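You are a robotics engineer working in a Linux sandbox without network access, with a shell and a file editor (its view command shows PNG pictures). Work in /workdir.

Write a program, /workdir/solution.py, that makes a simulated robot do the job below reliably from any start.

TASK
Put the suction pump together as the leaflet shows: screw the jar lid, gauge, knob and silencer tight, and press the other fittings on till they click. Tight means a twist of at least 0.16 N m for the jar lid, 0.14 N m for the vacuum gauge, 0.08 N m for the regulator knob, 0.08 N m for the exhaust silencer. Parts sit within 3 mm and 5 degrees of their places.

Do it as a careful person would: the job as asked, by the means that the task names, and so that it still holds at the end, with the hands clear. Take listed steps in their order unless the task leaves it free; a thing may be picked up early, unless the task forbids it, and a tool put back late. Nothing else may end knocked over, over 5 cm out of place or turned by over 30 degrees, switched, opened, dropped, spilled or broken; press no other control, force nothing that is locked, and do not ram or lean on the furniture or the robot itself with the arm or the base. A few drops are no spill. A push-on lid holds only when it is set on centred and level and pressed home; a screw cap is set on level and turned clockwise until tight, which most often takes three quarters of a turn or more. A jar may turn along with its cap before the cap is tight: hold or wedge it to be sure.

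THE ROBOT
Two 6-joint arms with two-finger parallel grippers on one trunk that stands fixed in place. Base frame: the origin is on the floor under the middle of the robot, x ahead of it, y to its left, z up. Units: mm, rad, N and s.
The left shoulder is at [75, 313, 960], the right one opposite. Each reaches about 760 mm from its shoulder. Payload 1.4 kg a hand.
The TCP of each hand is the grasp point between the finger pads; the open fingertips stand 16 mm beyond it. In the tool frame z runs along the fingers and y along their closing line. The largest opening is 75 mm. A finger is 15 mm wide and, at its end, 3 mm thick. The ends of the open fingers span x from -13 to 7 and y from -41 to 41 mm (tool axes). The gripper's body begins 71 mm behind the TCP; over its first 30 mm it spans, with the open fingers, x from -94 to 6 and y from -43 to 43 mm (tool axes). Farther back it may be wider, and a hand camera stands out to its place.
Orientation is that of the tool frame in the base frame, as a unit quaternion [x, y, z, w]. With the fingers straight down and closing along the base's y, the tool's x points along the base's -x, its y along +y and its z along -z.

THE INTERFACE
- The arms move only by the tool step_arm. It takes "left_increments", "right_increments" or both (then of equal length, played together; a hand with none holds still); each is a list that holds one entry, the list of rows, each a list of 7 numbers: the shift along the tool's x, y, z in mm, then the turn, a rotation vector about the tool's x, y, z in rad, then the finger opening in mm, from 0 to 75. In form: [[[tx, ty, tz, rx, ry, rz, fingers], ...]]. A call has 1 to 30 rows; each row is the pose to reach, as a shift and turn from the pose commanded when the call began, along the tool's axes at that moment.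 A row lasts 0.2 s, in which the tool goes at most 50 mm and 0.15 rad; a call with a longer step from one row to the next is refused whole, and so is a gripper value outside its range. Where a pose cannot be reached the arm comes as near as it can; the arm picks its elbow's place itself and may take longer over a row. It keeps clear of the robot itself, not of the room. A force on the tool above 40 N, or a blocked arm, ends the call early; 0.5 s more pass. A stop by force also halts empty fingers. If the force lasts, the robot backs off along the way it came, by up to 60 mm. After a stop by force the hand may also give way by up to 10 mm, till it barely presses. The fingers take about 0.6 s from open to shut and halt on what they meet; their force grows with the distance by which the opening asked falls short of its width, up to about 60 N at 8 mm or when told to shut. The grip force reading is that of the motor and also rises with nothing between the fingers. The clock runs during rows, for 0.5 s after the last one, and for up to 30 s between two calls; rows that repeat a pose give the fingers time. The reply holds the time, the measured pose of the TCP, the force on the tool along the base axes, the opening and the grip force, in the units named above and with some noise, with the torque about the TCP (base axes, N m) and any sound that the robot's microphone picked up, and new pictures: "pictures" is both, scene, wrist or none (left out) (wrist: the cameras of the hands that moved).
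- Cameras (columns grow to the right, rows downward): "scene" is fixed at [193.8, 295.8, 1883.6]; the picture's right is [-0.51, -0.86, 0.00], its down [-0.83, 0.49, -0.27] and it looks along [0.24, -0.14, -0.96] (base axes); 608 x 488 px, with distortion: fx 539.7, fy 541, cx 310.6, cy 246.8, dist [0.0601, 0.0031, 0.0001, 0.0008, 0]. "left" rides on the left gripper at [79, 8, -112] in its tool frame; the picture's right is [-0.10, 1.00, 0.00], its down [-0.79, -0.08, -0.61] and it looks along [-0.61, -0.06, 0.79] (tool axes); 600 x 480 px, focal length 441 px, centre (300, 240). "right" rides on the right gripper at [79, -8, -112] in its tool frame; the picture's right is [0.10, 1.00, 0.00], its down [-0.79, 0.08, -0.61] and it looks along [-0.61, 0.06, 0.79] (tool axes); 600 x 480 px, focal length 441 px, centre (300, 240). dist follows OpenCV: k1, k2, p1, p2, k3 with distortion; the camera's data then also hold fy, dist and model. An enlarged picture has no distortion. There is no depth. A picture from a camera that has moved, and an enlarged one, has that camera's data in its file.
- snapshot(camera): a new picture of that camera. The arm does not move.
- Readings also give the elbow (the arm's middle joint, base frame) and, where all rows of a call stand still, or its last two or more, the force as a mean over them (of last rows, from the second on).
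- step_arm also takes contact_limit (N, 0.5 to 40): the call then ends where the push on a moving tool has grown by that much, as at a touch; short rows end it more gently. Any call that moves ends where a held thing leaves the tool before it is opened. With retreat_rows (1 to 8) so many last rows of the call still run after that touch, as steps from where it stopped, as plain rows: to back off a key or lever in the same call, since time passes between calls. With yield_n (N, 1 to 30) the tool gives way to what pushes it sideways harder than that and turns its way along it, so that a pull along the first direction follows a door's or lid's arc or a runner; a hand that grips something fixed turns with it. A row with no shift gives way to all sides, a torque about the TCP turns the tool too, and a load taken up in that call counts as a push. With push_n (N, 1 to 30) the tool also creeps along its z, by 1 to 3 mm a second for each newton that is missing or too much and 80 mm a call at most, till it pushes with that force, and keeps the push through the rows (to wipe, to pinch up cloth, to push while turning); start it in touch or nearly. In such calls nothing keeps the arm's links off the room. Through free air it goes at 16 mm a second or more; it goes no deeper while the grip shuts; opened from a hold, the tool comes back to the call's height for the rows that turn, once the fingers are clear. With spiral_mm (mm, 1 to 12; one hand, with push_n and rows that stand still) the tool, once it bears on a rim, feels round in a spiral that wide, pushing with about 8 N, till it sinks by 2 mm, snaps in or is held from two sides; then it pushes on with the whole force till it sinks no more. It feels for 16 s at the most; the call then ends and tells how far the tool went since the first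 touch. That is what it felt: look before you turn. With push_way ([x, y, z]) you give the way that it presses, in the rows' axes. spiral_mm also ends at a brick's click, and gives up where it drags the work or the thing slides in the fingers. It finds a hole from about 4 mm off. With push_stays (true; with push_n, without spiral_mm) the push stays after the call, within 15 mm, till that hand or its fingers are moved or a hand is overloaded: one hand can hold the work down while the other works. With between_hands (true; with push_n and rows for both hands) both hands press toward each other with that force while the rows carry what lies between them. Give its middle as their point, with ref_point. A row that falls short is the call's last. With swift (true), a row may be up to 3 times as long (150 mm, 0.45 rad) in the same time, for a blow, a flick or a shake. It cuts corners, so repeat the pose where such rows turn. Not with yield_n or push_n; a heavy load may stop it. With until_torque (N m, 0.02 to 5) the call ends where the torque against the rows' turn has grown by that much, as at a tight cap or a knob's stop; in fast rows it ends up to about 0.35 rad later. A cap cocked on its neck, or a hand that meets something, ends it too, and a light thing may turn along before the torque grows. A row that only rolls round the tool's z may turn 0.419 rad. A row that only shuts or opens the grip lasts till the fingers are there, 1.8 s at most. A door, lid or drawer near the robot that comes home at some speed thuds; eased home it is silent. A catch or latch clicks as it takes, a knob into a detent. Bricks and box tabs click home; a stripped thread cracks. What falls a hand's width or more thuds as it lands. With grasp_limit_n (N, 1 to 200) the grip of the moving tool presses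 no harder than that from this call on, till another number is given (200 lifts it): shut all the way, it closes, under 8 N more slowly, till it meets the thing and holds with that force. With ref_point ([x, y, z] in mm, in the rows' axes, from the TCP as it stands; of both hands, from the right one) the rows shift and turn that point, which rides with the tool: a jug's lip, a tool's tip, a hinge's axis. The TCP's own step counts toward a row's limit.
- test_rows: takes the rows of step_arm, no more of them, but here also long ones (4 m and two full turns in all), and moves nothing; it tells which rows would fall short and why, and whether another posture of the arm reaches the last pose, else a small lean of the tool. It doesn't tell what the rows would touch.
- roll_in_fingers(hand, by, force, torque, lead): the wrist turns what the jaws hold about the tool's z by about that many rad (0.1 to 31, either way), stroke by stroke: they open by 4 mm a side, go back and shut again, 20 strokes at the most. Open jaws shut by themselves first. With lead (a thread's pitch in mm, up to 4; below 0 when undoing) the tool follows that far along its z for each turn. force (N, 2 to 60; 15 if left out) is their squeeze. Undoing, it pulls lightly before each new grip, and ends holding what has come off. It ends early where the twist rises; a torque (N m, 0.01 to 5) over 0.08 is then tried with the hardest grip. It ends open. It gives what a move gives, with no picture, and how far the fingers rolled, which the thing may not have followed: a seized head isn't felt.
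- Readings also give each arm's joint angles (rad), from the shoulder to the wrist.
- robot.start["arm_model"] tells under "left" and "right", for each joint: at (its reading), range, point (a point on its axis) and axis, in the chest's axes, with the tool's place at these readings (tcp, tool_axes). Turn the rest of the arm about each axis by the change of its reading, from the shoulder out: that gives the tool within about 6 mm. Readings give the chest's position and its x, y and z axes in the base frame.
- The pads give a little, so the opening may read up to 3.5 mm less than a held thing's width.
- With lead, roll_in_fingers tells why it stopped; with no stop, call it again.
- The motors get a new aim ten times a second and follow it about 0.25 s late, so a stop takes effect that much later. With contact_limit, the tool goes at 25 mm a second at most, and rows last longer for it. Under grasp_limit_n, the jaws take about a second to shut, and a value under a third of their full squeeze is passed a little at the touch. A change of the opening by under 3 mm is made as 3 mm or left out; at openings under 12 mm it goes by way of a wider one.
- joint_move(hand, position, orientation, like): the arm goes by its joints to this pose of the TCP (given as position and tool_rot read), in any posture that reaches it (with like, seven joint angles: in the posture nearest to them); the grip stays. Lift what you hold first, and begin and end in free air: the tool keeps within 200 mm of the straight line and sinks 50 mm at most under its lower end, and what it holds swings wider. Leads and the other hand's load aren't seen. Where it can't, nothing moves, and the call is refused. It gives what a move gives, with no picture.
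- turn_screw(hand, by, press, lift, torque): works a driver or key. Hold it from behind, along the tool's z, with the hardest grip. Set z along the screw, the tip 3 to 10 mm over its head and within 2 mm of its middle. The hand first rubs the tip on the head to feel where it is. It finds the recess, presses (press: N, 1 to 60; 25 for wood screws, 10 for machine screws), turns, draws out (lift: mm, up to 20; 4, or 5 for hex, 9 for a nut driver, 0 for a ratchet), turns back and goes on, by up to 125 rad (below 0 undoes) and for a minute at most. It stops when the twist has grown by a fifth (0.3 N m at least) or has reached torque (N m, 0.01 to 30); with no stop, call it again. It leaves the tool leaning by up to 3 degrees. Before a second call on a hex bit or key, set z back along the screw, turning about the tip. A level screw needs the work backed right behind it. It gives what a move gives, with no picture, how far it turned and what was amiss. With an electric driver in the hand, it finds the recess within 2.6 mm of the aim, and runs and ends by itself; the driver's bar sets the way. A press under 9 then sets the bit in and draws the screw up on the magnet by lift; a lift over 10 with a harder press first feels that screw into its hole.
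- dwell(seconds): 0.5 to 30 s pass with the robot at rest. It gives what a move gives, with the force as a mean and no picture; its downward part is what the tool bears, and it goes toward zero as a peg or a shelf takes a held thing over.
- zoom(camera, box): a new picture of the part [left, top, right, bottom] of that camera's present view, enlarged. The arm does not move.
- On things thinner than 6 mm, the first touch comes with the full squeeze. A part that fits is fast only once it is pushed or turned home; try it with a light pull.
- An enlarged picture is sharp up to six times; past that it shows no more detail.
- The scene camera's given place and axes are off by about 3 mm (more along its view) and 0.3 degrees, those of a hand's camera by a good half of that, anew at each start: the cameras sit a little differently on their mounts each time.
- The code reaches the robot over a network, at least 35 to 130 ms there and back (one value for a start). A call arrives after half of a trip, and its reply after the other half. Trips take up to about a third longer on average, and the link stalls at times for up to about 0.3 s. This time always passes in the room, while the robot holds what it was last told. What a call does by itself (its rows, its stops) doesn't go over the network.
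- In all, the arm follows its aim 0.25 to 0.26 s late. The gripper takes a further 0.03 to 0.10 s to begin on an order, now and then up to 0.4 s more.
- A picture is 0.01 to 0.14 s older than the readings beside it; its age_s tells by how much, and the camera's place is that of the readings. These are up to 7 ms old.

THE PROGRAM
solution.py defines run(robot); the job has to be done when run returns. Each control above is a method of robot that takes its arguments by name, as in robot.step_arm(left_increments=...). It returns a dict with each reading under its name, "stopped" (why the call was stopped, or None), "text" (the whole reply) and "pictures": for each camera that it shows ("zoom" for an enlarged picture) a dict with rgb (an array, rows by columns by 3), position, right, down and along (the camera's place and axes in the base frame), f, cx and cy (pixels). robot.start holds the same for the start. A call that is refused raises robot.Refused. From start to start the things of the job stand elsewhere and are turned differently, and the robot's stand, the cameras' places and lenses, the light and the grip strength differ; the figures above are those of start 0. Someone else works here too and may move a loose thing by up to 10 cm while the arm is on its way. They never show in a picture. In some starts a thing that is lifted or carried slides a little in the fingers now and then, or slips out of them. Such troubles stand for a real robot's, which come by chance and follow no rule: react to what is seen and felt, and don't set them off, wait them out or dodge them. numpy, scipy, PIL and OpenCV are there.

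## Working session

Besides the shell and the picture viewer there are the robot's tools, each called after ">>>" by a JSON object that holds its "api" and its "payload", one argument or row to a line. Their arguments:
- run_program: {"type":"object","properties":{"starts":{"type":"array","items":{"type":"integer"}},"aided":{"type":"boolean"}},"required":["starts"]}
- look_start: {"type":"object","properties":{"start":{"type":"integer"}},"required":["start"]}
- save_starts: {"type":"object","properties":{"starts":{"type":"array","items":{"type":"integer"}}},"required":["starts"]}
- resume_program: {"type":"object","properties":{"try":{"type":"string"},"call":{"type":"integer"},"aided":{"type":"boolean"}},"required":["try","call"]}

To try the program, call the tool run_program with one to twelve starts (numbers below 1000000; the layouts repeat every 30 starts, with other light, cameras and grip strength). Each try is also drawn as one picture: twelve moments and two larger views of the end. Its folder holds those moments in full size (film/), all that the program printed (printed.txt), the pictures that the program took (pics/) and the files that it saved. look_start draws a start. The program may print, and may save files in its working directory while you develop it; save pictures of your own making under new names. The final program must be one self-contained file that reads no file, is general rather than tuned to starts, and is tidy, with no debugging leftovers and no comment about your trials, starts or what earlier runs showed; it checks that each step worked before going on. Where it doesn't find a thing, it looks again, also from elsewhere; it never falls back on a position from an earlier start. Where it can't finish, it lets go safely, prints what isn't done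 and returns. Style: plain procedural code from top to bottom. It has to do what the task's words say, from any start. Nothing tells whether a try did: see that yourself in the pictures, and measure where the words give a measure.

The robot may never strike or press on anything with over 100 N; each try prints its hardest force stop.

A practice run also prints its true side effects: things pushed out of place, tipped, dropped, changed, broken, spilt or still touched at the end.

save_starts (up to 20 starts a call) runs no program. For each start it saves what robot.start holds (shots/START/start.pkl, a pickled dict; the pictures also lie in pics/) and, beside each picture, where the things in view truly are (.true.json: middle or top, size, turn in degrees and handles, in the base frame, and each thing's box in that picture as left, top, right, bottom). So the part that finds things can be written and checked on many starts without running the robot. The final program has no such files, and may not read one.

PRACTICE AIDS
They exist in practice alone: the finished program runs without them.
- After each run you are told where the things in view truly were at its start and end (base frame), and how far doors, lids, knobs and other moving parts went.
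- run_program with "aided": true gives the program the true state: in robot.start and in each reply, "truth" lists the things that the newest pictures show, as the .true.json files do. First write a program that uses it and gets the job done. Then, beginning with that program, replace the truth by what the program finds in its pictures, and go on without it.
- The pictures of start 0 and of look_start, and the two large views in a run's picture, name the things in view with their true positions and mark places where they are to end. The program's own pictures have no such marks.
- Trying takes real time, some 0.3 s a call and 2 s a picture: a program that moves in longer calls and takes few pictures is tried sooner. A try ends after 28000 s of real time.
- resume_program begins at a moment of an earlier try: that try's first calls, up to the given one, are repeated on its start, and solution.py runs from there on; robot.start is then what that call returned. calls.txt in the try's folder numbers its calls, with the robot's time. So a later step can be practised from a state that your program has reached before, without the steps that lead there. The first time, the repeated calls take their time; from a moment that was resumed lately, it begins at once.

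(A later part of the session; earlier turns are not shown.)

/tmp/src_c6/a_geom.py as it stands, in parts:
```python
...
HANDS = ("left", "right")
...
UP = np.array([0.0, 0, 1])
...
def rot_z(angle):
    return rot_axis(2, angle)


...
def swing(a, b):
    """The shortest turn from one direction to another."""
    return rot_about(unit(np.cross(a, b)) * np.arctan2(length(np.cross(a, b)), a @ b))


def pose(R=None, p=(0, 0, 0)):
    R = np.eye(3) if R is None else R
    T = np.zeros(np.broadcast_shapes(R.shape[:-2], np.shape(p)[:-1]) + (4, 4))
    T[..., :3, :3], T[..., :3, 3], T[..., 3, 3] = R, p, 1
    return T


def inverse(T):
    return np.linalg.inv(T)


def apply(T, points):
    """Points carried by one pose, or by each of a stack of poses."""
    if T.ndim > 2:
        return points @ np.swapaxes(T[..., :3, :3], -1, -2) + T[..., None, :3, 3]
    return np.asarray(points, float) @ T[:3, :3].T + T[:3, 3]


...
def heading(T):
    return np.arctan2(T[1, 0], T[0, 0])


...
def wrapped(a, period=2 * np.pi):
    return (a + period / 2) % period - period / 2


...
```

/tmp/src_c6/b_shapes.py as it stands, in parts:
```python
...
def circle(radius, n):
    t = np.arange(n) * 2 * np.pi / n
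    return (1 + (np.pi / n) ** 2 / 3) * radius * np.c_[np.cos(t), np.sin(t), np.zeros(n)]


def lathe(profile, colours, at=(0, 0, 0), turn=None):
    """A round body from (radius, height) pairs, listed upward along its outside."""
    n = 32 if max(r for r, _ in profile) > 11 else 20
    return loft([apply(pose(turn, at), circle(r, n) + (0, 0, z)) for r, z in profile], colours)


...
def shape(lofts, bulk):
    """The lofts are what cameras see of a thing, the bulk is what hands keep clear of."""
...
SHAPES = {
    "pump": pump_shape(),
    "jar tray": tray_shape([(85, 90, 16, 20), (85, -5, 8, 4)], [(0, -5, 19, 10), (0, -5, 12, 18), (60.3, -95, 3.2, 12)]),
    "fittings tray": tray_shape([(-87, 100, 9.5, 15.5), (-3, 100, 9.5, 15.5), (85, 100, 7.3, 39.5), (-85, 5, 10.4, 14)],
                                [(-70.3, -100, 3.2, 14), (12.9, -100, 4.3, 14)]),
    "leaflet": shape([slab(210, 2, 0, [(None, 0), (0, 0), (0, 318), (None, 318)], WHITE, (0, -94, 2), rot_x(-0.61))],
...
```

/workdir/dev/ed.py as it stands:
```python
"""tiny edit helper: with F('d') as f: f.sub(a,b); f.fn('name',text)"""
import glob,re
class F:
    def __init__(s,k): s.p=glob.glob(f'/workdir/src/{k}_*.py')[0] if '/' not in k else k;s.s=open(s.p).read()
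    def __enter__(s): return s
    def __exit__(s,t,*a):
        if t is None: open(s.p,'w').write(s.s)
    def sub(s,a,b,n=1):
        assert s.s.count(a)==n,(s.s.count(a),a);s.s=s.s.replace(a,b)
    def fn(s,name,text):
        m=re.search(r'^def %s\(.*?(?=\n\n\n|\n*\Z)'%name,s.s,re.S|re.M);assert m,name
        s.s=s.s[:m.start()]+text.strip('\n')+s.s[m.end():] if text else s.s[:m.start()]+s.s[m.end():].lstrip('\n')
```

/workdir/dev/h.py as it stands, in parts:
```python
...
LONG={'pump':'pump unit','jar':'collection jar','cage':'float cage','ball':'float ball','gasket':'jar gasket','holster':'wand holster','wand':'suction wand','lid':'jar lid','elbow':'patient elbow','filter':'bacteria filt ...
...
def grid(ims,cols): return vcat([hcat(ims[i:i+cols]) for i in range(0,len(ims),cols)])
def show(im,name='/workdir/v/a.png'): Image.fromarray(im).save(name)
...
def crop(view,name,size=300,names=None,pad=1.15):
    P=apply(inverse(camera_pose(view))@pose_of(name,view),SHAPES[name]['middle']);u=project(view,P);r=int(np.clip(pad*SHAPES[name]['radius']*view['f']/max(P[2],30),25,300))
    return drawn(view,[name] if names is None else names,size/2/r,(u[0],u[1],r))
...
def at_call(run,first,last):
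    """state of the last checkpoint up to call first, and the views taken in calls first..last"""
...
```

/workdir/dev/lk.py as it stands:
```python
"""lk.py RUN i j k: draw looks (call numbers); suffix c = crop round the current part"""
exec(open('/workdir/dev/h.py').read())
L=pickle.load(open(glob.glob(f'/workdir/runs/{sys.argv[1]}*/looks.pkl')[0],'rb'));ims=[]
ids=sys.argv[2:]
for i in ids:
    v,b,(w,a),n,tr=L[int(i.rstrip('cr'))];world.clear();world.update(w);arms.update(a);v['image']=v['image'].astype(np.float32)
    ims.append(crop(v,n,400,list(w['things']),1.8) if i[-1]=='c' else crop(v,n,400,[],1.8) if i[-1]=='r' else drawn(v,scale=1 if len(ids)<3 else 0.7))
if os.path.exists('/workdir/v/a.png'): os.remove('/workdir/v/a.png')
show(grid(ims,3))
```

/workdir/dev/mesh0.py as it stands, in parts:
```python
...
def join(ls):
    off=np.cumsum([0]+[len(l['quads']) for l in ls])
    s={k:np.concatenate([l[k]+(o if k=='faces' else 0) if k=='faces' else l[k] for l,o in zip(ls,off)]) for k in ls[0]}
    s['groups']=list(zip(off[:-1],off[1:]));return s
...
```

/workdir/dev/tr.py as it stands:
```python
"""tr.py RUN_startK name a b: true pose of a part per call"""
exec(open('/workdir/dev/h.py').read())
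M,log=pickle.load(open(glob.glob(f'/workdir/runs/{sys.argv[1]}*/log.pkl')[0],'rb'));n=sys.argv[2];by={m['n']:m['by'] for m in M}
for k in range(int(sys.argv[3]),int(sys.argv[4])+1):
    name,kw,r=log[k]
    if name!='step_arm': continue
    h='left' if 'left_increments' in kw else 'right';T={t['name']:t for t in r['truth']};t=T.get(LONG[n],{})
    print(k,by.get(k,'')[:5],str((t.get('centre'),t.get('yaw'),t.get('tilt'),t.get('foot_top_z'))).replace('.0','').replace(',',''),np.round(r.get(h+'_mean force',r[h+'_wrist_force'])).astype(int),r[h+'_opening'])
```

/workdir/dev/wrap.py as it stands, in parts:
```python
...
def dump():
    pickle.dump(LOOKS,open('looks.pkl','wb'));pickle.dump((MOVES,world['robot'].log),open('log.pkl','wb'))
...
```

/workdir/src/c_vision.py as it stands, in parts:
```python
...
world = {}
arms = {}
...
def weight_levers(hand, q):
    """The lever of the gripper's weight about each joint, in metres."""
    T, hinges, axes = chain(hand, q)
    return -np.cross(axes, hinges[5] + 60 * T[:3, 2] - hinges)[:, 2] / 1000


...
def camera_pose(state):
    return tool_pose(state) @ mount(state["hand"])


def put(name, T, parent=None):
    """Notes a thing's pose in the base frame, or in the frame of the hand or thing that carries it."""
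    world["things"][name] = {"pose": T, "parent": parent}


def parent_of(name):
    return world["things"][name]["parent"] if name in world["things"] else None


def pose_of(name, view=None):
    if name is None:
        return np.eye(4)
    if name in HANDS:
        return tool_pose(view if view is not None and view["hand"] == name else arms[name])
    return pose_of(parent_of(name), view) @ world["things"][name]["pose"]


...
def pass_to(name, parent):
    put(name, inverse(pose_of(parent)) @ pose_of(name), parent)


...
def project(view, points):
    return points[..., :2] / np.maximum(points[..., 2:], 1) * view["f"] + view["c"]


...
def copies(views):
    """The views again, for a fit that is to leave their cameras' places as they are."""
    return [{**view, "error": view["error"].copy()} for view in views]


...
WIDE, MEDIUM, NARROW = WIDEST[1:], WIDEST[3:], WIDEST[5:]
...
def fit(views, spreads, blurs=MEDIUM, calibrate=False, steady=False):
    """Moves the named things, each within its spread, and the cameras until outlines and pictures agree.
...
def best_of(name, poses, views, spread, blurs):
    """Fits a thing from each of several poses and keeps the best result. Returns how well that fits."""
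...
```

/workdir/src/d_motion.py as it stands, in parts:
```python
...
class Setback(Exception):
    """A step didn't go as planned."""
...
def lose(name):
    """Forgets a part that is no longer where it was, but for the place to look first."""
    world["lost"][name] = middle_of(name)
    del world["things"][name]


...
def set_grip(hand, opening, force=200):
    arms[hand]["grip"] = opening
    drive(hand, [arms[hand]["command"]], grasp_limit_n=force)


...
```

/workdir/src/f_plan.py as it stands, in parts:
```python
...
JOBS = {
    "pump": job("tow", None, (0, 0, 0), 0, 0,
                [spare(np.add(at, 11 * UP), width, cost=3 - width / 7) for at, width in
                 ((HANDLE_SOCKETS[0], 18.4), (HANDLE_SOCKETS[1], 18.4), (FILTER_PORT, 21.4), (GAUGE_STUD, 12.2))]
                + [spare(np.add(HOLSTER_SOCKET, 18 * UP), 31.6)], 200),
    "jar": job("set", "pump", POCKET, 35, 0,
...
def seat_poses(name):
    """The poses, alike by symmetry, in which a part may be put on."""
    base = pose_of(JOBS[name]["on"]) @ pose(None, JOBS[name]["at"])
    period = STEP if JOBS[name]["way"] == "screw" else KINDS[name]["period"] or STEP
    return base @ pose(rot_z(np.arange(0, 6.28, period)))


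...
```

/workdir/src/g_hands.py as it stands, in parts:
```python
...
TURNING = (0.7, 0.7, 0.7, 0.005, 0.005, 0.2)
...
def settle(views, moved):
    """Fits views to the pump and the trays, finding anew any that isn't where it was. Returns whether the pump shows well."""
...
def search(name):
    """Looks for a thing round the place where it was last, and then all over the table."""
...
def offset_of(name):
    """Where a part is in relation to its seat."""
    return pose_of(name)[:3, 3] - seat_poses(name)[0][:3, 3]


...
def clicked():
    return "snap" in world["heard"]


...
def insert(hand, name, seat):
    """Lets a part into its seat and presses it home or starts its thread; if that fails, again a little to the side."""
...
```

```bash
cd /workdir && python dev/s.py 037 | sed 's/ seat 0\.[0-9]* d\[[ 012-]*\] tilt 0\/[012]$//' | grep -v '^[0-9]*s #[0-9]* [a-z]*: [lr0-9/-]* [LR]#[0-9]* in[-0-9]*\( 19N\| 20N 28N\| 20N <snap> 25N\|\)$'
```

```text
## 037_start31 169 #80 survey [] []
276s #139 gasket: l0/40 L#146 in7 20N 27N
321s #165 lid: l0/40 L#170 in6 st:r/48/105 T546 T549
445s #223 silencer: r3/90(hand over) R#232 L#240 in3 st:l/0/180 T723 T727
578s #280 knob: r0/40 R#287 in9 st:l/20/150 T2157 T2161
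824s #371 gauge: r0/30 !the gauge doesn't show where it was! {True 4 d[-1 -1 0] tilt 0/0 [521, -340, 759] 0} r0/30 R#388 in1 st:l/0/180 T723 T728
965s #430 elbow: l0/0(set down) L#436 l0/48 !the elbow doesn't show where it was! {True 4 d[0 1 0] tilt 90/90 [430, -35, 746] 90} r3/130(hand over) r3/130(hand over) R#472 L#482 in8 20N <snap> 25N seat 0.71 d[ 0 -1 -1] tilt 0/3
1118s #497 filter: r0/30 R#505 in9 <snap> 20N
1161s #522 holster: l0/48 !it has shifted! l0/48 L#533 MISS[ 8.2 -11.4 25.6] MISS[ 9.3 -10.3 23.8] MISS[ 8.8 -8.6 23.4] MISS[ 9.4 -7.2 24.1] MISS[ 6.8 -7.5 22.7] !it doesn't go in! L#576 r0/40 R#590 MISS[ 8.2 7.6 24. ] in-0
1332s #608 pipe: r2/-22(hand over) R#617 L#628 in10 20N <snap> 23N
1438s #667 handle: r0/40 R#674 in16 20N 25N 30N 34N 38N in7 <snap>
The pump is assembled.
1502 #703 end; real 2269 in calls 2006
## 037_start35 165 #80 survey [] []
311s #153 lid: l0/10 L#159 in3 st:l/10/180 T544 T549
416s #202 silencer: r3/90(hand over) R#208 L#217 in4 st:l/48/105 T732 T734
563s #269 knob: r0/40 R#276 in9 st:l/40/60 T2143 T2145
894s #440 gauge: l0/40 L#446 in3 in3 in4 in4 in3 !it doesn't go in! L#498 l0/48 L#510 in3 st:l/40/45 T876 T879
1300s #667 pipe: r1/10(set down) R#674 l0/30 L#687 in12 20N 25N 30N 34N 38N in4 20N <snap> 25N
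1439s #738 handle: r2/20(set down) R#744 l0/30 !it has shifted! l0/30 L#760 MISS[-2.7 -1.4 27.1] MISS[-3.5 -2.7 25.4] in4 <snap> 20N
The pump is assembled.
1578 #792 end; real 2473 in calls 2178
## 037_start36 168 #80 survey [] []
168s #80 jar: l0/30 L#87 <stopped in row 6 (left hand): the held thing left the tool; > !the left arm was stopped in row 6 (left hand): the held thing left the tool; the commanded pose! SEARCH#90 {True 4 d[0 1 0] tilt 0/0 [608, 407, 794] 0} l0/30 L#106 in1 seat 0.38 NO d[-1 1 0] tilt 0/0
388s #202 lid: l0/30 L#209 in7 st:l/48/105 T549 T555
505s #259 silencer: r0/63 R#269 in2 st:l/0/180 T729 T734
630s #310 knob: l0/30 L#317 in9 st:l/10/180 T2160 T2163
842s #388 gauge: r0/30 R#394 in3 st:l/0/180 T723 T726
959s #435 elbow: l0/-11(set down) L#440 l0/40 L#454 in9 <snap> 20N
1032s #471 filter: r0/30 R#478 in10 <snap> 20N
1075s #495 holster: l0/55 !it has shifted! l0/55 !it has shifted! l0/55 L#508 in0
1132s #524 pipe: r3/-110(hand over) R#532 L#545 in2 <snap> 20N
1206s #561 wand: r0/48 R#568 in-1 seat 0.63 d[-2 1 0] tilt 0/3
The pump is assembled.
1289 #609 end; real 1878 in calls 1645
## 037_start38 167 #81 survey [] []
316s #159 lid: l0/10 L#164 in5 st:l/0/180 T540 T545
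424s #206 silencer: r3/-110(hand over) R#215 L#226 in3 st:l/10/180 T726 T731
572s #268 knob: l0/30 L#276 in9 st:l/10/180 T2169 T2172
777s #347 gauge: l0/20 L#352 in3 st:l/20/135 T717 T721
1083s #502 handle: l0/40 L#511 in4 <snap> 20N
The pump is assembled.
1136 #527 end; real 1621 in calls 1406
```

```bash
cd /workdir; ls -d runs/03[5-9]*; cat > dev/ey.py <<'EOF'
"""elbow yaw error budget per run"""
exec(open('/workdir/dev/h.py').read())
for d in sorted(sum([glob.glob(f'/workdir/runs/{a}*/looks.pkl') for a in sys.argv[1:]],[])):
    L=pickle.load(open(d,'rb'));o={}
    for k,(v,b,(w,a),n,tr) in L.items():
        world.clear();world.update(w);arms.update(a)
        e=lambda n:round(float(np.degrees(wrapped(heading(pose_of(n))-heading(pose_of('pump'))-np.radians(tr[LONG[n]]['yaw']-tr['pump unit']['yaw'])))),1)
        if n=='elbow' and parent_of('elbow') in HANDS: o.update(lid=e('lid'),held=e('elbow'),n=k)
        if 'elbow' in w['fitted']: o.update(final=(tr[LONG['elbow']]['yaw']-tr[LONG['lid']]['yaw']+180)%360-180,tilt=tr[LONG['elbow']]['tilt'])
    print(d.split('/')[3],o)
EOF
python dev/ey.py 035 036 037
```

```text
runs/035_start34
runs/035_start41
runs/036_start33
runs/036_start37
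runs/037_start31
runs/037_start35
runs/037_start36
runs/037_start38
035_start34 {'lid': -0.2, 'held': -1.7, 'n': 517, 'final': 1.0, 'tilt': 0}
035_start41 {'lid': 1.0, 'held': 2.1, 'n': 445, 'final': -2.0, 'tilt': 1}
036_start33 {'lid': -3.8, 'held': 2.3, 'n': 435, 'final': -6.0, 'tilt': 0}
036_start37 {'lid': -25.1, 'held': 1.7, 'n': 682}
037_start31 {'lid': -1.8, 'held': -0.8, 'n': 487, 'final': -3.0, 'tilt': 0}
037_start35 {'lid': -0.9, 'held': -1.1, 'n': 613, 'final': 1.0, 'tilt': 0}
037_start36 {'lid': 0.8, 'held': 0.8, 'n': 458, 'final': -1.0, 'tilt': 1}
037_start38 {'lid': -2.7, 'held': 0.6, 'n': 408, 'final': -2.0, 'tilt': 0}
```

```bash
cd /workdir && grep -A14 "== holster left" runs/037_start31/o.txt | head -12 | cut -c1-120; python dev/tr.py 037_start31 holster 533 552; grep -A14 "== gauge left" runs/037_start35/o.txt | head -14 | cut -c1-120;  python dev/tr.py 037_start35 gauge 450 466
```

```text
1184 #533 == holster left
1190 #535 look l pump 0.34/10 held 0.77/175 d[0 0 0] tilt 1/1 e5
1193 #537 look l pump 0.19/22 held 0.74/136 d[-2 -1  0] tilt 1/1 e9
1198 #541 trim [ 3.4  0.4 -1.4] -> [ 1.   1.1 -3.4] 0.6deg 4
1206 #543 lead_in False [  8.2 -11.4  25.6] F [-3.  4.  2.]
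1208 #545 look l pump 0.34/9 held 0.59/163 d[ 1 -1 -1] tilt 0/1 e7
1213 #549 trim [-6.3  2.6  1.5] -> [-1.4  1.2  1.3] 0.5deg 4
1221 #551 lead_in False [  9.3 -10.3  23.8] F [-4.  4.  0.]
1223 #553 look l pump 0.16/43 held 0.57/168 d[-1 -1 -2] tilt 0/1 e6
1228 #557 trim [ 1.  -0.8  4.1] -> [ 0.8 -0.4  2.6] 0.4deg 4
1235 #559 lead_in False [ 8.8 -8.6 23.4] F [-4.  4.  2.]
1237 #561 look l pump 0.24/34 held 0.68/134 d[-3  0  0] tilt 1/2 e6
533 glide ([684 374 816] 67 1 [773 859]) [ 0  0 -2] 20.9
534 trave ([520 -62 853] 60 1 [811 896]) [0 0 1] 20.9
536 glide ([546 -63 834] 61 1 [791 876]) [-1  0  2] 20.9
538 trim ([548 -65 834] 63 2 [791 877]) [ 0 -2  1] 20.9
539 trim ([548 -64 835] 63 2 [792 878]) [0 0 0] 20.9
540 trim ([548 -63 835] 62 1 [792 877]) [-1  0  0] 20.9
541 trim ([548 -63 835] 62 1 [792 877]) [-1  0  0] 20.9
542 glide ([556 -69 828] 59 4 [784 871]) [-1  0  4] 20.9
543 glide ([557 -70 828] 59 4 [784 871]) [-3  4  2] 20.9
544 glide ([552 -65 832] 59 1 [789 874]) [-1  1  1] 20.9
546 trim ([549 -64 830] 60 1 [787 872]) [ 2 -3  0] 20.9
547 trim ([549 -64 830] 60 1 [787 872]) [ 3 -4 -1] 20.9
548 trim ([549 -64 830] 60 1 [787 872]) [ 1 -1 -1] 20.9
549 trim ([548 -63 830] 60 1 [788 873]) [ 2 -2 -1] 20.9
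550 glide ([555 -70 828] 58 4 [784 871]) [ 2 -3  4] 20.9
551 glide ([555 -70 828] 58 4 [784 871]) [-4  4  0] 20.9
552 glide ([547 -63 830] 58 1 [787 872]) [-1  0  1] 20.9
 906 #446 == gauge left
 910 #448 look l pump 0.57/117 held 0.28/273 d[-3  1 -5] tilt 5/1 e6
 914 #450 look l pump 0.46/104 held 0.31/265 d[-1 -1 -1] tilt 2/3 e3
 918 #454 trim [ 1.4 -1.  12.5] -> [ 0.1 -0.1  2.9] 1.2deg 4
 921 #455 lead_in True [-0.8  0.9  3.2] F [ 1. -0.  2.]
 923 #456 turn False 30/30 Mz 0.09 grip 28.1
 931 #460 look l pump 0.52/113 held 0.27/269 d[ 1  0 -1] tilt 1/4 e3
 936 #464 trim [-2.8 -4.2  6.2] -> [ 0.5 -0.7 -0.3] 1.0deg 4
 938 #465 lead_in True [0.3 0.8 2.9] F [-1.  1.  4.]
 941 #466 turn False 30/30 Mz 0.09 grip 28.4
 948 #470 look l pump 0.49/121 held 0.31/274 d[ 1 -2 -1] tilt 2/4 e2
 953 #474 trim [-3.9 -5.1  6.5] -> [ 1.1 -0.6  5.1] 2.0deg 4
 956 #475 lead_in True [1.2 0.1 3.7] F [ 3. -1.  4.]
 958 #476 turn False 30/30 Mz 0.03 grip 27.7
451 trim ([627 40 863] -23 3 [847 880]) [ 3 -2 -2] 42.9
452 trim ([627 40 863] -23 3 [847 880]) [ 4 -2 -2] 42.9
453 trim ([627 40 863] -23 3 [847 880]) [ 2 -1 -2] 42.9
454 trim ([628 39 872] -23 4 [855 888]) [ 2 -1 -1] 42.9
455 glide ([627 40 863] -23 5 [846 880]) [1 0 2] 42.9
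456 turn ([627 40 863] -53 5 [846 879]) [-5  1  3] 42.9
457 glide ([625 41 869] -54 4 [852 886]) [-3  1 -2] 42.9
458 glide ([627 40 898] -54 5 [881 915]) [-2  0  0] 42.9
459 glide ([630 43 870] -23 4 [854 887]) [2 0 2] 42.9
461 trim ([627 41 869] -25 4 [853 886]) [ 3 -2 -2] 42.9
462 trim ([625 41 868] -26 4 [852 885]) [ 1  0 -2] 42.9
463 trim ([625 41 868] -26 4 [852 885]) [ 2 -1 -2] 42.9
464 trim ([626 40 875] -26 4 [858 892]) [ 4 -2 -1] 42.9
465 glide ([627 40 863] -24 5 [845 880]) [-1  1  4] 42.9
466 turn ([627 40 862] -53 4 [846 879]) [-2  1  4] 42.9
```

```bash
cd /workdir && cat > dev/jm.py <<'EOF'
"""jm.py RUN a b: joint moves (mrad) per call"""
exec(open('/workdir/dev/h.py').read())
M,log=pickle.load(open(glob.glob(f'/workdir/runs/{sys.argv[1]}*/log.pkl')[0],'rb'));I=lambda x:np.rint(1e3*x).astype(int);first=True
for m in M:
    if int(sys.argv[2])<=m['n']<=int(sys.argv[3]):
        if first: print(m['q0']);first=False
        print(m['n'],m['by'],m['rows'],'dq',I(m['q']-m['q0']),'dc',I(m['c']-m['c0']),'c-q',I(m['c']-m['q']))
EOF
python dev/jm.py 037_start31 536 552; grep -n "JOINT_LOW\|JOINT_HIGH" src/a_geom.py; python dev/lk.py 037_start31 537 545
```

```text
[0.73 0.91 1.07 0.47 1.99 0.45]
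536 glide 8 dq [ -33  104 -107  -23  -26  -10] dc [ -31  106 -105  -25  -51  -34] c-q [ -7  31   2 -13  -8 -12]
538 trim 2 dq [ 1 -1  0 -3 18 45] dc [  6 -31  -8  13  58  76] c-q [-1  2 -5  3 32 19]
539 trim 2 dq [ 1  1 -1  0  3 -5] dc [  1  -1   0  -3  -4 -43] c-q [ -1  -1  -5   0  25 -19]
540 trim 2 dq [ -1  -1   1   0   0 -12] dc [ 1  1 -1  0  3 -5] c-q [  0   1  -6  -1  27 -12]
541 trim 2 dq [0 0 0 0 2 0] dc [-1 -1  1  0  2 12] c-q [ 0  0 -6 -1 27  0]
542 glide 10 dq [  -4    6   48 -114  -33  -55] dc [ -13   48   72 -105  -77  -65] c-q [-10  42  18   8 -16 -10]
543 glide 22 dq [  1   1  -1  -5 -14  -1] dc [ 14   0 -26  22  22  22] c-q [ 3 41 -7 35 20 13]
544 glide 7 dq [ -6   0 -38  80   3   0] dc [-14 -25 -10  40   0  -3] c-q [-5 16 22 -5 16 10]
546 trim 2 dq [ 1 -3  2 16 -1 17] dc [  5 -51 -27  51 -15  23] c-q [ -1 -32  -7  31   2  17]
547 trim 2 dq [ 1 -1  1  0  0 -2] dc [  1  -7   2  -2  -1 -17] c-q [ -1 -38  -6  28   1   2]
548 trim 2 dq [ 1  3 -2  2  0  0] dc [ 1 38  1 -3  0 -2] c-q [-1 -3 -3 23  1  0]
549 trim 2 dq [ 0 -5  2  5  0  0] dc [  1 -44  -2  10   0   0] c-q [  0 -41  -7  28   1   0]
550 glide 9 dq [  -1   -9   68 -126  -11  -24] dc [  -1   36  103 -141  -24  -32] c-q [  0   3  28  12 -12  -9]
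551 glide 22 dq [  2  -6  15 -14  -9   0] dc [  8  30 -27  19  25  22] c-q [  5  40 -14  45  22  13]
552 glide 8 dq [ -4  -4 -30  88   2   0] dc [-12 -26  -8  39   0  -1] c-q [-2 18  8 -4 20 12]
17:JOINT_LOW = np.array([-2.583, -1.536, 0.035, -1.536, 0.035, -2.059])
18:JOINT_HIGH = np.array([3.019, 2.059, 3.054, 1.536, 3.107, 2.059])
```

View /workdir/v/a.png

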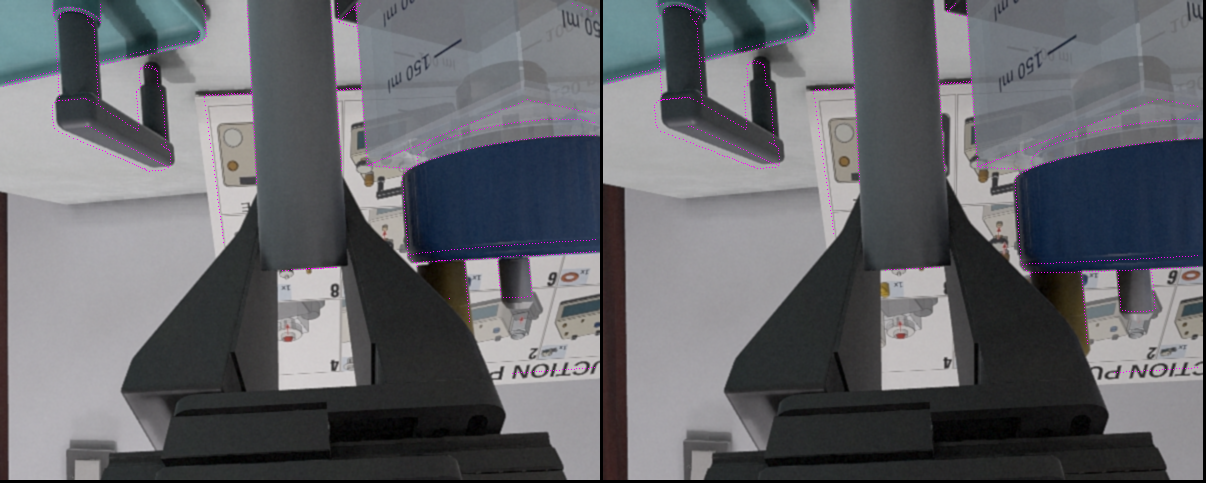

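```bash
cd /workdir && cat > /tmp/a.py <<'EOF'
exec(open('/workdir/dev/h.py').read())
D=[]
for r,f in enumerate(sorted(glob.glob('/workdir/runs/03[5-7]*/log.pkl'))):
    M,log=pickle.load(open(f,'rb'))
    for m in M:
        rows=np.array(log[m['n']][1].get(m['hand']+'_increments',[[[0]]])[0])
        m['still']=len(rows)>1 and np.allclose(rows[-1,:6],rows[-2,:6]);m['run']=2*r+(m['hand']=='left');m['lev']=weight_levers(m['hand'],m['q']);m['last']=rows[-6:];D.append(m)
pickle.dump(D,open('/tmp/moves.pkl','wb'))
EOF
python /tmp/a.py; cat > /tmp/b.py <<'EOF'
exec(open('/workdir/dev/h.py').read())
D=pickle.load(open('/tmp/moves.pkl','rb'));ims=[];rng=np.random.default_rng(0);col=rng.integers(0,220,(20,3)).tolist()
for j in range(6):
    im=np.full((300,400,3),255,np.uint8);cv2.line(im,(0,150),(400,150),(0,0,0))
    for y in(-40,-20,20,40): cv2.line(im,(0,150+int(2.5*y)),(400,150+int(2.5*y)),(200,200,200))
    S=[m for m in D if m['by']=='trim' and abs(m['q']-m['q0'])[j]>0.006 or m['by']=='travel' and m['still'] and abs(m['q']-m['q0'])[j]>0.1]
    x=np.array([m['lev'][j if j else 1] for m in S]);print(j,x.min().round(2),x.max().round(2));x=(x-x.min())/np.ptp(x)
    for m,u in zip(S,x): cv2.circle(im,(int(u*390+5),int(150-2500*(m['c']-m['q'])[j])),2 if m['by']=='trim' else 1,col[m['run']],-1)
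    ims.append(im)
show(grid(ims,3))
EOF
python /tmp/b.py
```

```text
0 0.16 0.61
1 0.16 0.61
2 0.14 0.37
3 -0.05 0.13
4 -0.04 0.06
5 -0.0 0.0
```

View /workdir/v/a.png

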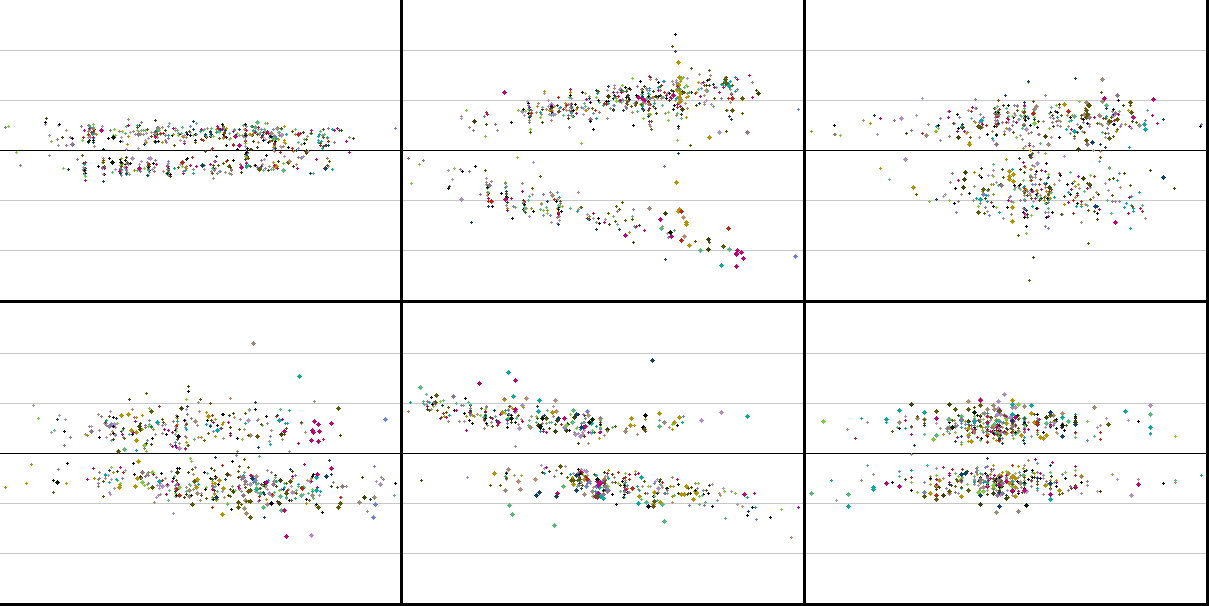

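```bash
cd /workdir && cat > /tmp/b.py <<'EOF'
exec(open('/workdir/dev/h.py').read())
D=pickle.load(open('/tmp/moves.pkl','rb'))
def rob(A,y):
    w=np.ones(len(y))
    for _ in range(10):
        c=np.linalg.lstsq(A*w[:,None],y*w,rcond=None)[0];r=y-A@c;s=1.48*np.median(abs(r));w=1/np.sqrt(1+(r/2/s)**2)
    return c,s
for j in range(6):
  for sg in(-1,1):
    S=[m for m in D if m['by']=='trim' and sg*(m['q']-m['q0'])[j]>0.006 or m['by']=='travel' and m['still'] and sg*(m['q']-m['q0'])[j]>0.1]
    S=[m for m in S if sg*(m['c']-m['q'])[j]>0]
    y=np.array([1e3*(m['c']-m['q'])[j] for m in S]);L=np.array([m['lev'] for m in S]);t=np.array([m['by']=='trim' for m in S]);R=np.eye(16)[[m['run'] for m in S]]
    o=[]
    for A,k in ((np.c_[1+0*y],1),(np.c_[1+0*y,L[:,j],t],3),(np.c_[L[:,j],t,R],2),(np.c_[L[:,1:4] if j<4 else np.c_[L[:,j],abs(L[:,j])],t,R],4 if j<4 else 3)):
        c,s=rob(A,y);o+=[c[:k].round(1),'%.1f |'%s]
    print(j,sg,len(S),*o)
EOF
python /tmp/b.py | sed 's/  */ /g'
```

```text
0 -1 250 [-6.7] 2.2 | [-6.7 0. 0.6] 2.1 | [0. 0.5] 1.9 | [ 7.1 1.1 9. -0.1] 1.8 |
0 1 384 [6.2] 2.5 | [6.1 0. 0.4] 2.5 | [0. 0.7] 2.1 | [-7.3 -1.8 7.8 0.8] 2.1 |
1 -1 206 [-23.3] 7.3 | [ 3.6 -80.8 1.1] 3.8 | [-80.8 1.5] 3.5 | [-90. 53.7 -7.5 1.3] 2.7 |
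1 1 432 [19.7] 5.2 | [ 3.2 39.9 0.6] 3.4 | [40.2 0.3] 3.4 | [ 46.2 -26.5 -1.5 0.2] 3.3 |
2 -1 312 [-16.9] 6.8 | [ -8.8 -29.1 0.8] 6.6 | [-27.3 0.2] 6.3 | [ 16.6 -21.3 -28.3 -0.4] 6.1 |
2 1 303 [11.9] 4.0 | [ 6.9 18.3 0.2] 4.0 | [17.9 0.5] 3.8 | [ -4.2 42.5 -33.1 1.2] 3.5 |
3 -1 350 [-13.6] 4.6 | [-11.1 -39.2 -1.7] 4.3 | [-37.8 -1.1] 3.7 | [ 4.4 -32.8 -9.6 -1.5] 3.5 |
3 1 230 [10.4] 4.5 | [10. 12.9 0.1] 4.5 | [22.4 0.4] 4.4 | [ -8.4 -26.7 58.3 0.2] 4.3 |
4 -1 285 [-13.5] 4.1 | [ -10.7 -186.6 -2.8] 3.5 | [-172.5 -2.8] 2.6 | [ -88.8 -117.9 -2.8] 2.7 |
4 1 285 [14.] 4.3 | [ 11.2 -169.2 2.8] 3.0 | [-174.3 3.1] 2.5 | [-100.4 128. 3. ] 2.2 |
5 -1 338 [-11.7] 3.2 | [-11. 0. -3.2] 2.8 | [-0. -3.6] 2.5 | [-0. -0. -3.6] 2.5 |
5 1 416 [10.9] 3.4 | [10.1 0. 3.9] 3.1 | [0. 3.8] 2.6 | [0. 0. 3.8] 2.6 |
```

```bash
cd /workdir && cat > /tmp/c.py <<'EOF'
exec(open('/tmp/b.py').read().split('for j in range(6)')[0])
B=np.array([0,68,24,28,120,0]);Dr=np.array([0,22,5,10,95,0])
for sg in(-1,1):
  o=[]
  for j in range(6):
    S=[m for m in D if m['by']=='trim' and sg*(m['q']-m['q0'])[j]>0.006 or m['by']=='travel' and m['still'] and sg*(m['q']-m['q0'])[j]>0.1]
    S=[m for m in S if sg*(m['c']-m['q'])[j]>0]
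    y=np.array([1e3*(m['c']-m['q'])[j] for m in S]);L=np.array([m['lev'] for m in S]);L[:,1]-=.6*L[:,2]
    y=y-sg*B[j]*abs(L[:,j])+Dr[j]*L[:,j];o.append('%.1f±%.1f'%(np.median(y),1.48*np.median(abs(y-np.median(y)))))
    if j==2:
        q=np.array([m['q'] for m in S]);R=np.eye(16)[[m['run'] for m in S]];dq=np.array([m['q']-m['q0'] for m in S]);cq=np.array([m['c']-m['q'] for m in S])
        for nm,A in (('q',q[:,1:4]),('dq',np.tanh(dq[:,1:4]*3)),('sg',np.sign(cq[:,[1,3]]))):
            c,s=rob(np.c_[A,R],y);print('  ',nm,c[:A.shape[1]].round(1),round(s,1))
  print(sg,*o)
EOF
python /tmp/c.py
```

```text
   q [-1.4 -5.5  0.2] 5.9
   dq [-1.1 -2.   1.1] 6.0
   sg [-0.5  0.9] 6.3
-1 -6.7±2.1 -8.4±3.1 -8.9±6.6 -11.6±4.1 -10.6±3.4 -11.5±3.1
   q [-1.2 -1.2  1. ] 3.5
   dq [-0.2  0.4  2.1] 3.4
   sg [-0.4  0.8] 3.7
1 6.2±2.5 8.4±3.5 6.7±4.0 10.2±4.8 10.4±2.9 10.9±3.4
```

```bash
cd /workdir && grep -h -A2 "lead_in True" runs/0[23]*/o.txt | grep -A1 " turn " | grep -v '^--' | paste - - | awk '{split($5,a,"/"); k=a[2]" "$4" "($12=="bear"?"ok":"FAIL"); c[k]++} END{for(k in c)print k,c[k]}' | sort; grep -A9 "#510 == gauge left" runs/037_start35/o.txt | cut -c1-110;  python dev/tr.py 037_start35 gauge 519 526; python dev/lk.py 037_start35 450c 450r 514c
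```

```text
15 False ok 4
30 False FAIL 5
30 False ok 6
45 False ok 39
1021 #510 == gauge left
1029 #512 look l pump 0.53/127 held 0.44/280 d[ 0 -1  1] tilt 1/1 e3
1032 #514 look l pump 0.46/129 held 0.39/283 d[2 0 0] tilt 3/1 e2
1036 #518 trim [ 0.5 -1.1  1.1] -> [ 0.5 -0.6  5.7] 1.0deg 4
1038 #519 lead_in True [0.9 0.6 3. ] F [0. 0. 2.]
1042 #520 turn False 45/45 Mz 0.09 grip 28.8
1045 #522 bear 0 [1.2 0.8 3.7] 0.5deg F [ 4. -2. -4.]
1048 #524 == gauge pump
1048 #524 strokes left 40 45
1052 #526 look l pump 0.61/84 d[ 0  0 -2] tilt 0/0 e2
519 glide ([627 40 862] 11 3 [846 879]) [0 0 2] 42.9
520 turn ([628 39 861] -34 0 [846 876]) [-5  2  4] 42.9
521 glide ([628 39 861] -33 0 [846 876]) [ 1 -2 -8] 42.9
522 bear ([628 39 861] -33 0 [846 876]) [ 4 -2 -4] 42.9
523 set_g ([628 39 861] -33 0 [846 876]) [ 1 -1 -1] 65.0
524 glide ([628 39 861] -33 0 [846 876]) [ 4 -1  0] 65.0
525 trave ([628 39 861] -33 0 [846 876]) [-5  4 -1] 69.9
```

View /workdir/v/a.png

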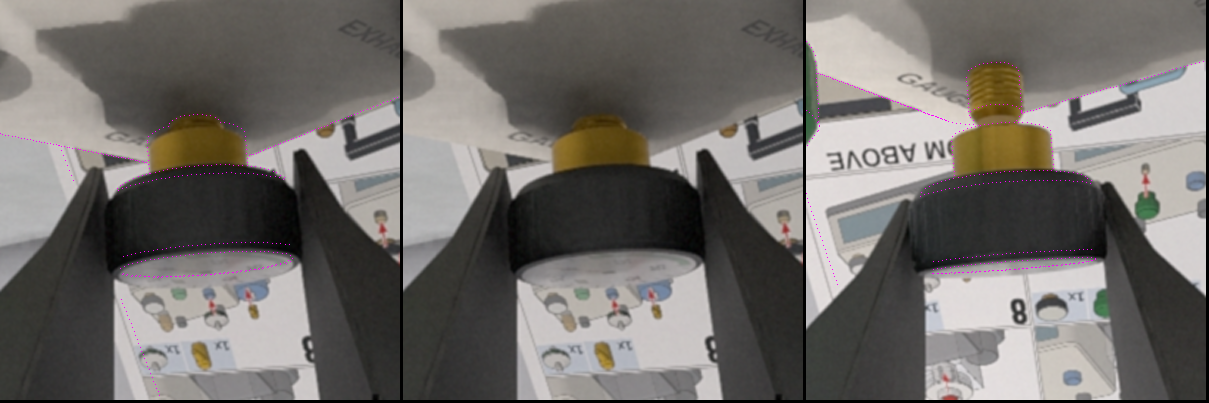

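```bash
cd /workdir && cat > /tmp/e.py <<'EOF'
import sys;sys.path.insert(0,'/workdir/dev')
from ed import F
with F('d') as f:
    f.sub('''FRICTION = np.array([[-0.006, -0.028, -0.02, -0.014, -0.012, -0.011], [0.006, 0.021, 0.011, 0.014, 0.012, 0.011]])
''','''# How far a joint trails its command through friction, and how much that and its droop grow with the weight's lever.
FRICTION = np.array([0.0065, 0.009, 0.0085, 0.012, 0.0115, 0.012])
BINDING = np.array([0, 0.068, 0.024, 0.028, 0.12, 0])
DROOP = np.array([0, 0.022, 0.008, 0.014, 0.095, 0])
BACK_AND_ON = np.array([[-1], [1]])
''')
    f.sub('''def holding(hand, q, lead=0):''','''def friction(hand, q):
    """How far each joint's command has to lead in order to turn it back, and on."""
    levers = weight_levers(hand, q)
    levers[1] -= 0.6 * levers[2]
    return arms[hand]["friction"] + BACK_AND_ON * BINDING * np.abs(levers) - DROOP * levers


def holding(hand, q, lead=0):''')
    f.sub('back, on = arms[hand]["friction"]','back, on = friction(hand, q)')
    f.sub('''arm["q"] - arm["friction"], -0.015, 0.015)
    arm["friction"] += 0.1 * rest * (arm["lead"] == [[-1], [1]]) * surprise''','''arm["q"] - friction(hand, arm["q"]), -0.012, 0.012)
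    arm["friction"] += 0.05 * rest * (arm["lead"] == BACK_AND_ON) * surprise''')
    f.sub('FRICTION.copy()','BACK_AND_ON * FRICTION')
with F('g') as f:
    f.sub('''def start_thread(hand, name, seat):''','''def grip_anew(hand, name):
    """Opens the fingers so that a part in its seat can right itself, and closes them again."""
    T = pose_of(name)
    set_grip(hand, min(arms[hand]["opening"] + 8, 75))
    set_grip(hand, 0, JOBS[name]["squeeze"])
    put(name, pose(swing(T[:3, 2], UP) @ T[:3, :3], T[:3, 3]))
    pass_to(name, hand)


def start_thread(hand, name, seat):''')
    f.sub('''or clicked():
            if way == "lay"''','''or clicked():
            if way == "screw" and k > 0 and offset_of(name)[2] < JOBS[name]["rest"] + 2:
                grip_anew(hand, name)
            if way == "lay"''')
    f.sub('''    raise Setback("it doesn't get tight")''','''    lose(name)
    raise Setback("it doesn't get tight")''')
EOF
python /tmp/e.py; cat > /tmp/a.py <<'EOF'
exec(open('/workdir/dev/h.py').read())
import re
ims=[];S=[]
for run in ('037_start31','037_start35','037_start36','037_start38'):
    b=int(re.search(r'#(\d+) == silencer',open(f'/workdir/runs/{run}/o.txt').read())[1])
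    tr,views=at_call(run,b-9,b);views=views[-4:]
    settle(views,None);S.append((tr,views,dict(world),dict(arms)))
    err=lambda:'%.1f'%np.degrees(wrapped(heading(pose_of('lid'))-heading(pose_of('pump'))-np.radians(tr['jar lid']['yaw']-tr['pump unit']['yaw'])))
    best_of('lid',seat_poses('lid'),views,TURNING,NARROW);T=pose_of('lid');o=[err(),offset_of('lid').round(1)]
    if run[-1] in '18': ims+=[crop(v,'lid',300) for v in views]
    for v in views:
        best_of('lid',[T],[v],TURNING,NARROW);o.append(err())
    put('lid',T);pass_to('lid','jar');fit(copies(views),{'lid':TURNING},NARROW);o.append('free '+err())
    print(run,*o)
show(grid(ims,4));pickle.dump(S,open('/tmp/lid.pkl','wb'))
EOF
python /tmp/a.py
```

```text
037_start31 -0.9 [0.2 0.2 0.7] 3.2 0.0 -1.4 -1.1 free -0.9
037_start35 -0.8 [ 0.7 -0.1  1.6] -4.5 0.9 -1.6 0.3 free -1.2
037_start36 0.6 [ 0.3 -0.3  1.3] 0.9 1.1 -0.6 1.0 free 0.2
037_start38 -2.7 [0.2 0.1 1.2] -2.9 -2.2 -3.6 -2.1 free -3.8
```

View /workdir/v/a.png

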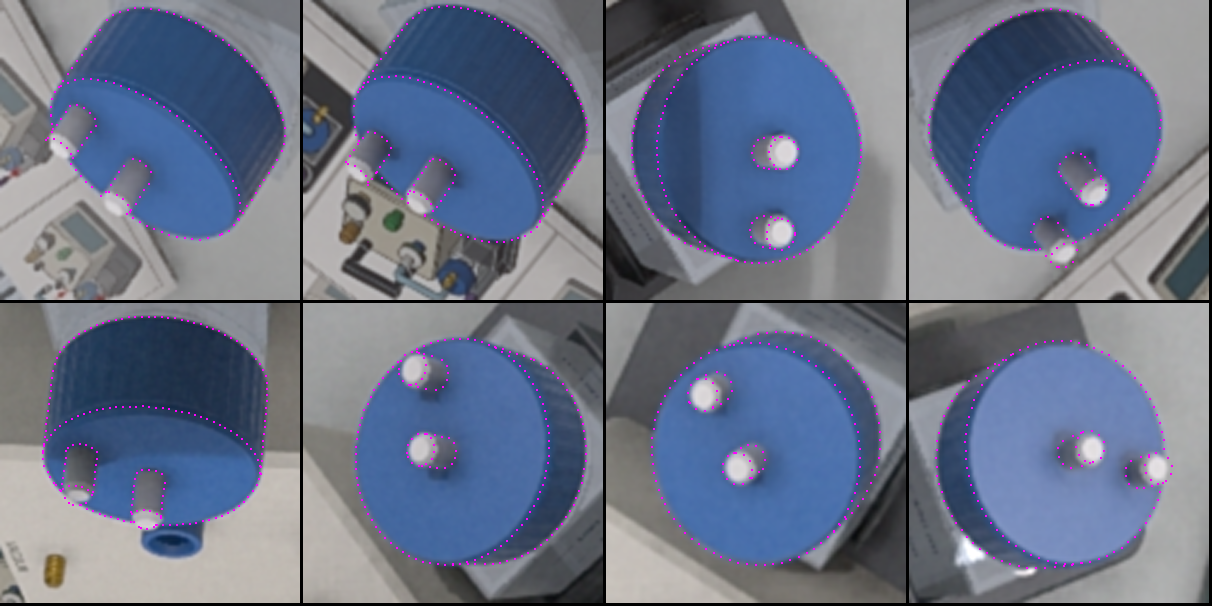

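```bash
cd /workdir && grep -n "^def peg" -A3 src/b_shapes.py; sed -n 1,23p src/b2_colours.py | cut -c1-150; cat > /tmp/a.py <<'EOF'
exec(open('/workdir/dev/h.py').read())
S=pickle.load(open('/tmp/lid.pkl','rb'))
body=lathe([(0, 22), (24.5, 22), (24.5, 2.5), (27, 0), (29, 0), (29, 24), (27.4, 26.3), (0, 26.3)], BLUE)
for col,h,r in ((WHITE,13.3,4),(GREY,13.3,4),(GREY,14,4),(STEEL,14,4),(GLASS,14,4),(WHITE,14,4)):
    SHAPES['lid']=shape([body]+[lathe([(r,0),(r,h-1.5),(r-1,h),(0,h)],[col,WHITE,WHITE],(0,y,26.3)) for y in(0,-20.3)]);o=[]
    for tr,views,w,a in S:
        world.update(w);arms.update(a)
        s=best_of('lid',seat_poses('lid'),views,TURNING,NARROW)
        o.append('%.1f (%.2f)'%(np.degrees(wrapped(heading(pose_of('lid'))-heading(pose_of('pump'))-np.radians(tr['jar lid']['yaw']-tr['pump unit']['yaw']))),s))
    print(col,h,r,*o)
EOF
python /tmp/a.py
```

```text
56:def peg(radius, height, colour, at):
57-    return lathe([(0, 0), (radius, 0), (radius, height - 1.8), (radius - 1.3, height), (0, height)], colour, at)
58-
59-

# For each colour class, in logarithms: red over green, blue over green and brightness, then the spreads of these.
COLOURS = np.array([
    (-0.005, 0.000, 4.45, 0.008, 0.007, 0.28),  # bare
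    (-0.310, 0.040, 4.15, 0.050, 0.012, 0.30),  # teal
    (0.030, -0.052, 4.50, 0.015, 0.014, 0.35),  # cream
    (-0.020, 0.030, 3.45, 0.025, 0.025, 0.30),  # dark
    (-0.390, 0.420, 3.85, 0.125, 0.075, 0.40),  # blue
    (0.240, -0.750, 4.05, 0.040, 0.170, 0.40),  # brass
    (0.023, 0.006, 4.65, 0.010, 0.008, 0.38),  # white
    (-0.055, 0.050, 4.00, 0.025, 0.011, 0.28),  # grey
    (-0.070, 0.058, 4.38, 0.035, 0.011, 0.17),  # glass
    (0.920, -0.080, 3.90, 0.160, 0.040, 0.30),  # red
    (0.570, -0.510, 4.10, 0.080, 0.080, 0.28),  # orange
    (0.170, -0.850, 4.13, 0.050, 0.220, 0.40),  # yellow
    (-0.570, -0.360, 3.80, 0.110, 0.075, 0.36),  # green
    (0.130, 0.400, 4.05, 0.065, 0.060, 0.28),  # purple
    (-0.180, 0.110, 4.42, 0.030, 0.018, 0.32),  # sky
    (0.300, -0.700, 4.00, 0.060, 0.170, 0.35),  # bronze
    (-0.020, 0.020, 4.30, 0.050, 0.030, 0.50),  # steel
    (-0.010, 0.010, 3.40, 0.025, 0.020, 0.27),  # black
    (-0.120, 0.025, 3.65, 0.080, 0.022, 0.35),  # case
])Traceback (most recent call last):
  File "/tmp/a.py", line 5, in <module>
    SHAPES['lid']=shape([body]+[lathe([(r,0),(r,h-1.5),(r-1,h),(0,h)],[col,WHITE,WHITE],(0,y,26.3)) for y in(0,-20.3)]);o=[]
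                  ~~~~~^^^^^^^^^^^^^^^^^^^^^^^^^^^^^^^^^^^^^^^^^^^^^^^^^^^^^^^^^^^^^^^^^^^^^^^^^^^^^^^^^^^^^^^^^^^^^^^^
TypeError: shape() missing 1 required positional argument: 'bulk'
```

```bash
cd /workdir && sed -i 's/for y in(0,-20.3)\]);o/for y in(0,-20.3)],[drum(29,0,26)]);o/' /tmp/a.py && python /tmp/a.py
```

```text
6 13.3 4 -1.8 (0.69) -0.6 (0.64) 0.4 (0.65) -4.6 (0.60)
7 13.3 4 -1.8 (0.69) -0.3 (0.64) 0.3 (0.66) -4.3 (0.61)
7 14 4 -3.1 (0.68) -0.7 (0.63) 0.2 (0.64) -4.8 (0.59)
16 14 4 -2.8 (0.71) 0.1 (0.66) 0.5 (0.67) -4.6 (0.61)
8 14 4 -3.1 (0.69) -0.5 (0.64) 1.1 (0.65) -4.8 (0.59)
6 14 4 -3.3 (0.68) -0.1 (0.63) 0.1 (0.64) -4.6 (0.59)
```

```bash
cd /workdir && cat > /tmp/a.py <<'EOF'
exec(open('/workdir/dev/h.py').read())
S=pickle.load(open('/tmp/lid.pkl','rb'))
for R,rad in ((4,20.3),(5,20.3),(6,20.3),(5,20),(5,21)):
  o=[]
  for tr,views,w,a in S:
    world.update(w);arms.update(a);T=seat_poses('lid')[0]
    yaws=np.radians(np.arange(0,360,.5));patch=np.vstack([circle(r,24) for r in np.arange(1,R+.1,.5)])+39*UP
    ports=np.vstack([np.zeros(3),rot_z(yaws)@(0,-rad,0)]);ms=[]
    for v in views:
        uv=project(v,apply(inverse(camera_pose(v))@T,ports[:,None]+patch));s=cv2.remap(v['image'],uv.astype(np.float32),None,cv2.INTER_LINEAR);ms.append(np.abs(s[1:]-s[0]).mean((1,2)))
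    e=lambda m:'%.1f'%np.degrees(wrapped(heading(T)+yaws[m.argmin()]-heading(pose_of('pump'))-np.radians(tr['jar lid']['yaw']-tr['pump unit']['yaw'])))
    o.append(e(sum(ms))+' [%.0f] ('%sum(ms).min()+' '.join(map(e,ms))+')')
  print(R,rad,*o)
EOF
python /tmp/a.py
```

```text
4 20.3 -5.5 [59] (-9.0 -13.0 -1.5 -8.0) -12.5 [76] (-13.0 -66.0 -3.0 -61.5) -36.0 [73] (57.5 -35.0 -103.5 -102.5) -2.5 [40] (2.0 -4.0 -2.5 -1.5)
5 20.3 -3.5 [65] (-9.5 -13.0 -2.0 -8.0) -12.5 [84] (-13.0 -66.5 -2.5 -61.5) -36.0 [82] (57.0 -35.0 -104.0 -102.5) -2.5 [42] (2.0 -4.0 -2.5 -2.0)
6 20.3 -4.5 [68] (-9.5 -11.0 -1.5 -7.0) -12.5 [92] (-13.0 -67.0 -2.0 -61.5) -36.0 [92] (58.0 -35.0 -104.5 -102.5) -2.5 [43] (2.0 -4.0 -2.5 -2.0)
5 20 -3.5 [60] (-8.5 -11.0 -2.0 -7.5) -11.5 [81] (-12.0 -65.5 -2.5 -61.0) -35.5 [84] (57.5 -34.0 -103.0 -102.0) -2.5 [36] (2.5 -4.0 -2.5 -2.0)
5 21 -8.5 [77] (-10.5 -13.0 -1.5 -11.0) -14.0 [91] (-14.0 -68.5 -2.5 -63.0) -36.5 [82] (56.5 -36.0 -106.0 -104.5) -2.5 [62] (1.5 -4.0 -3.0 -1.5)
```

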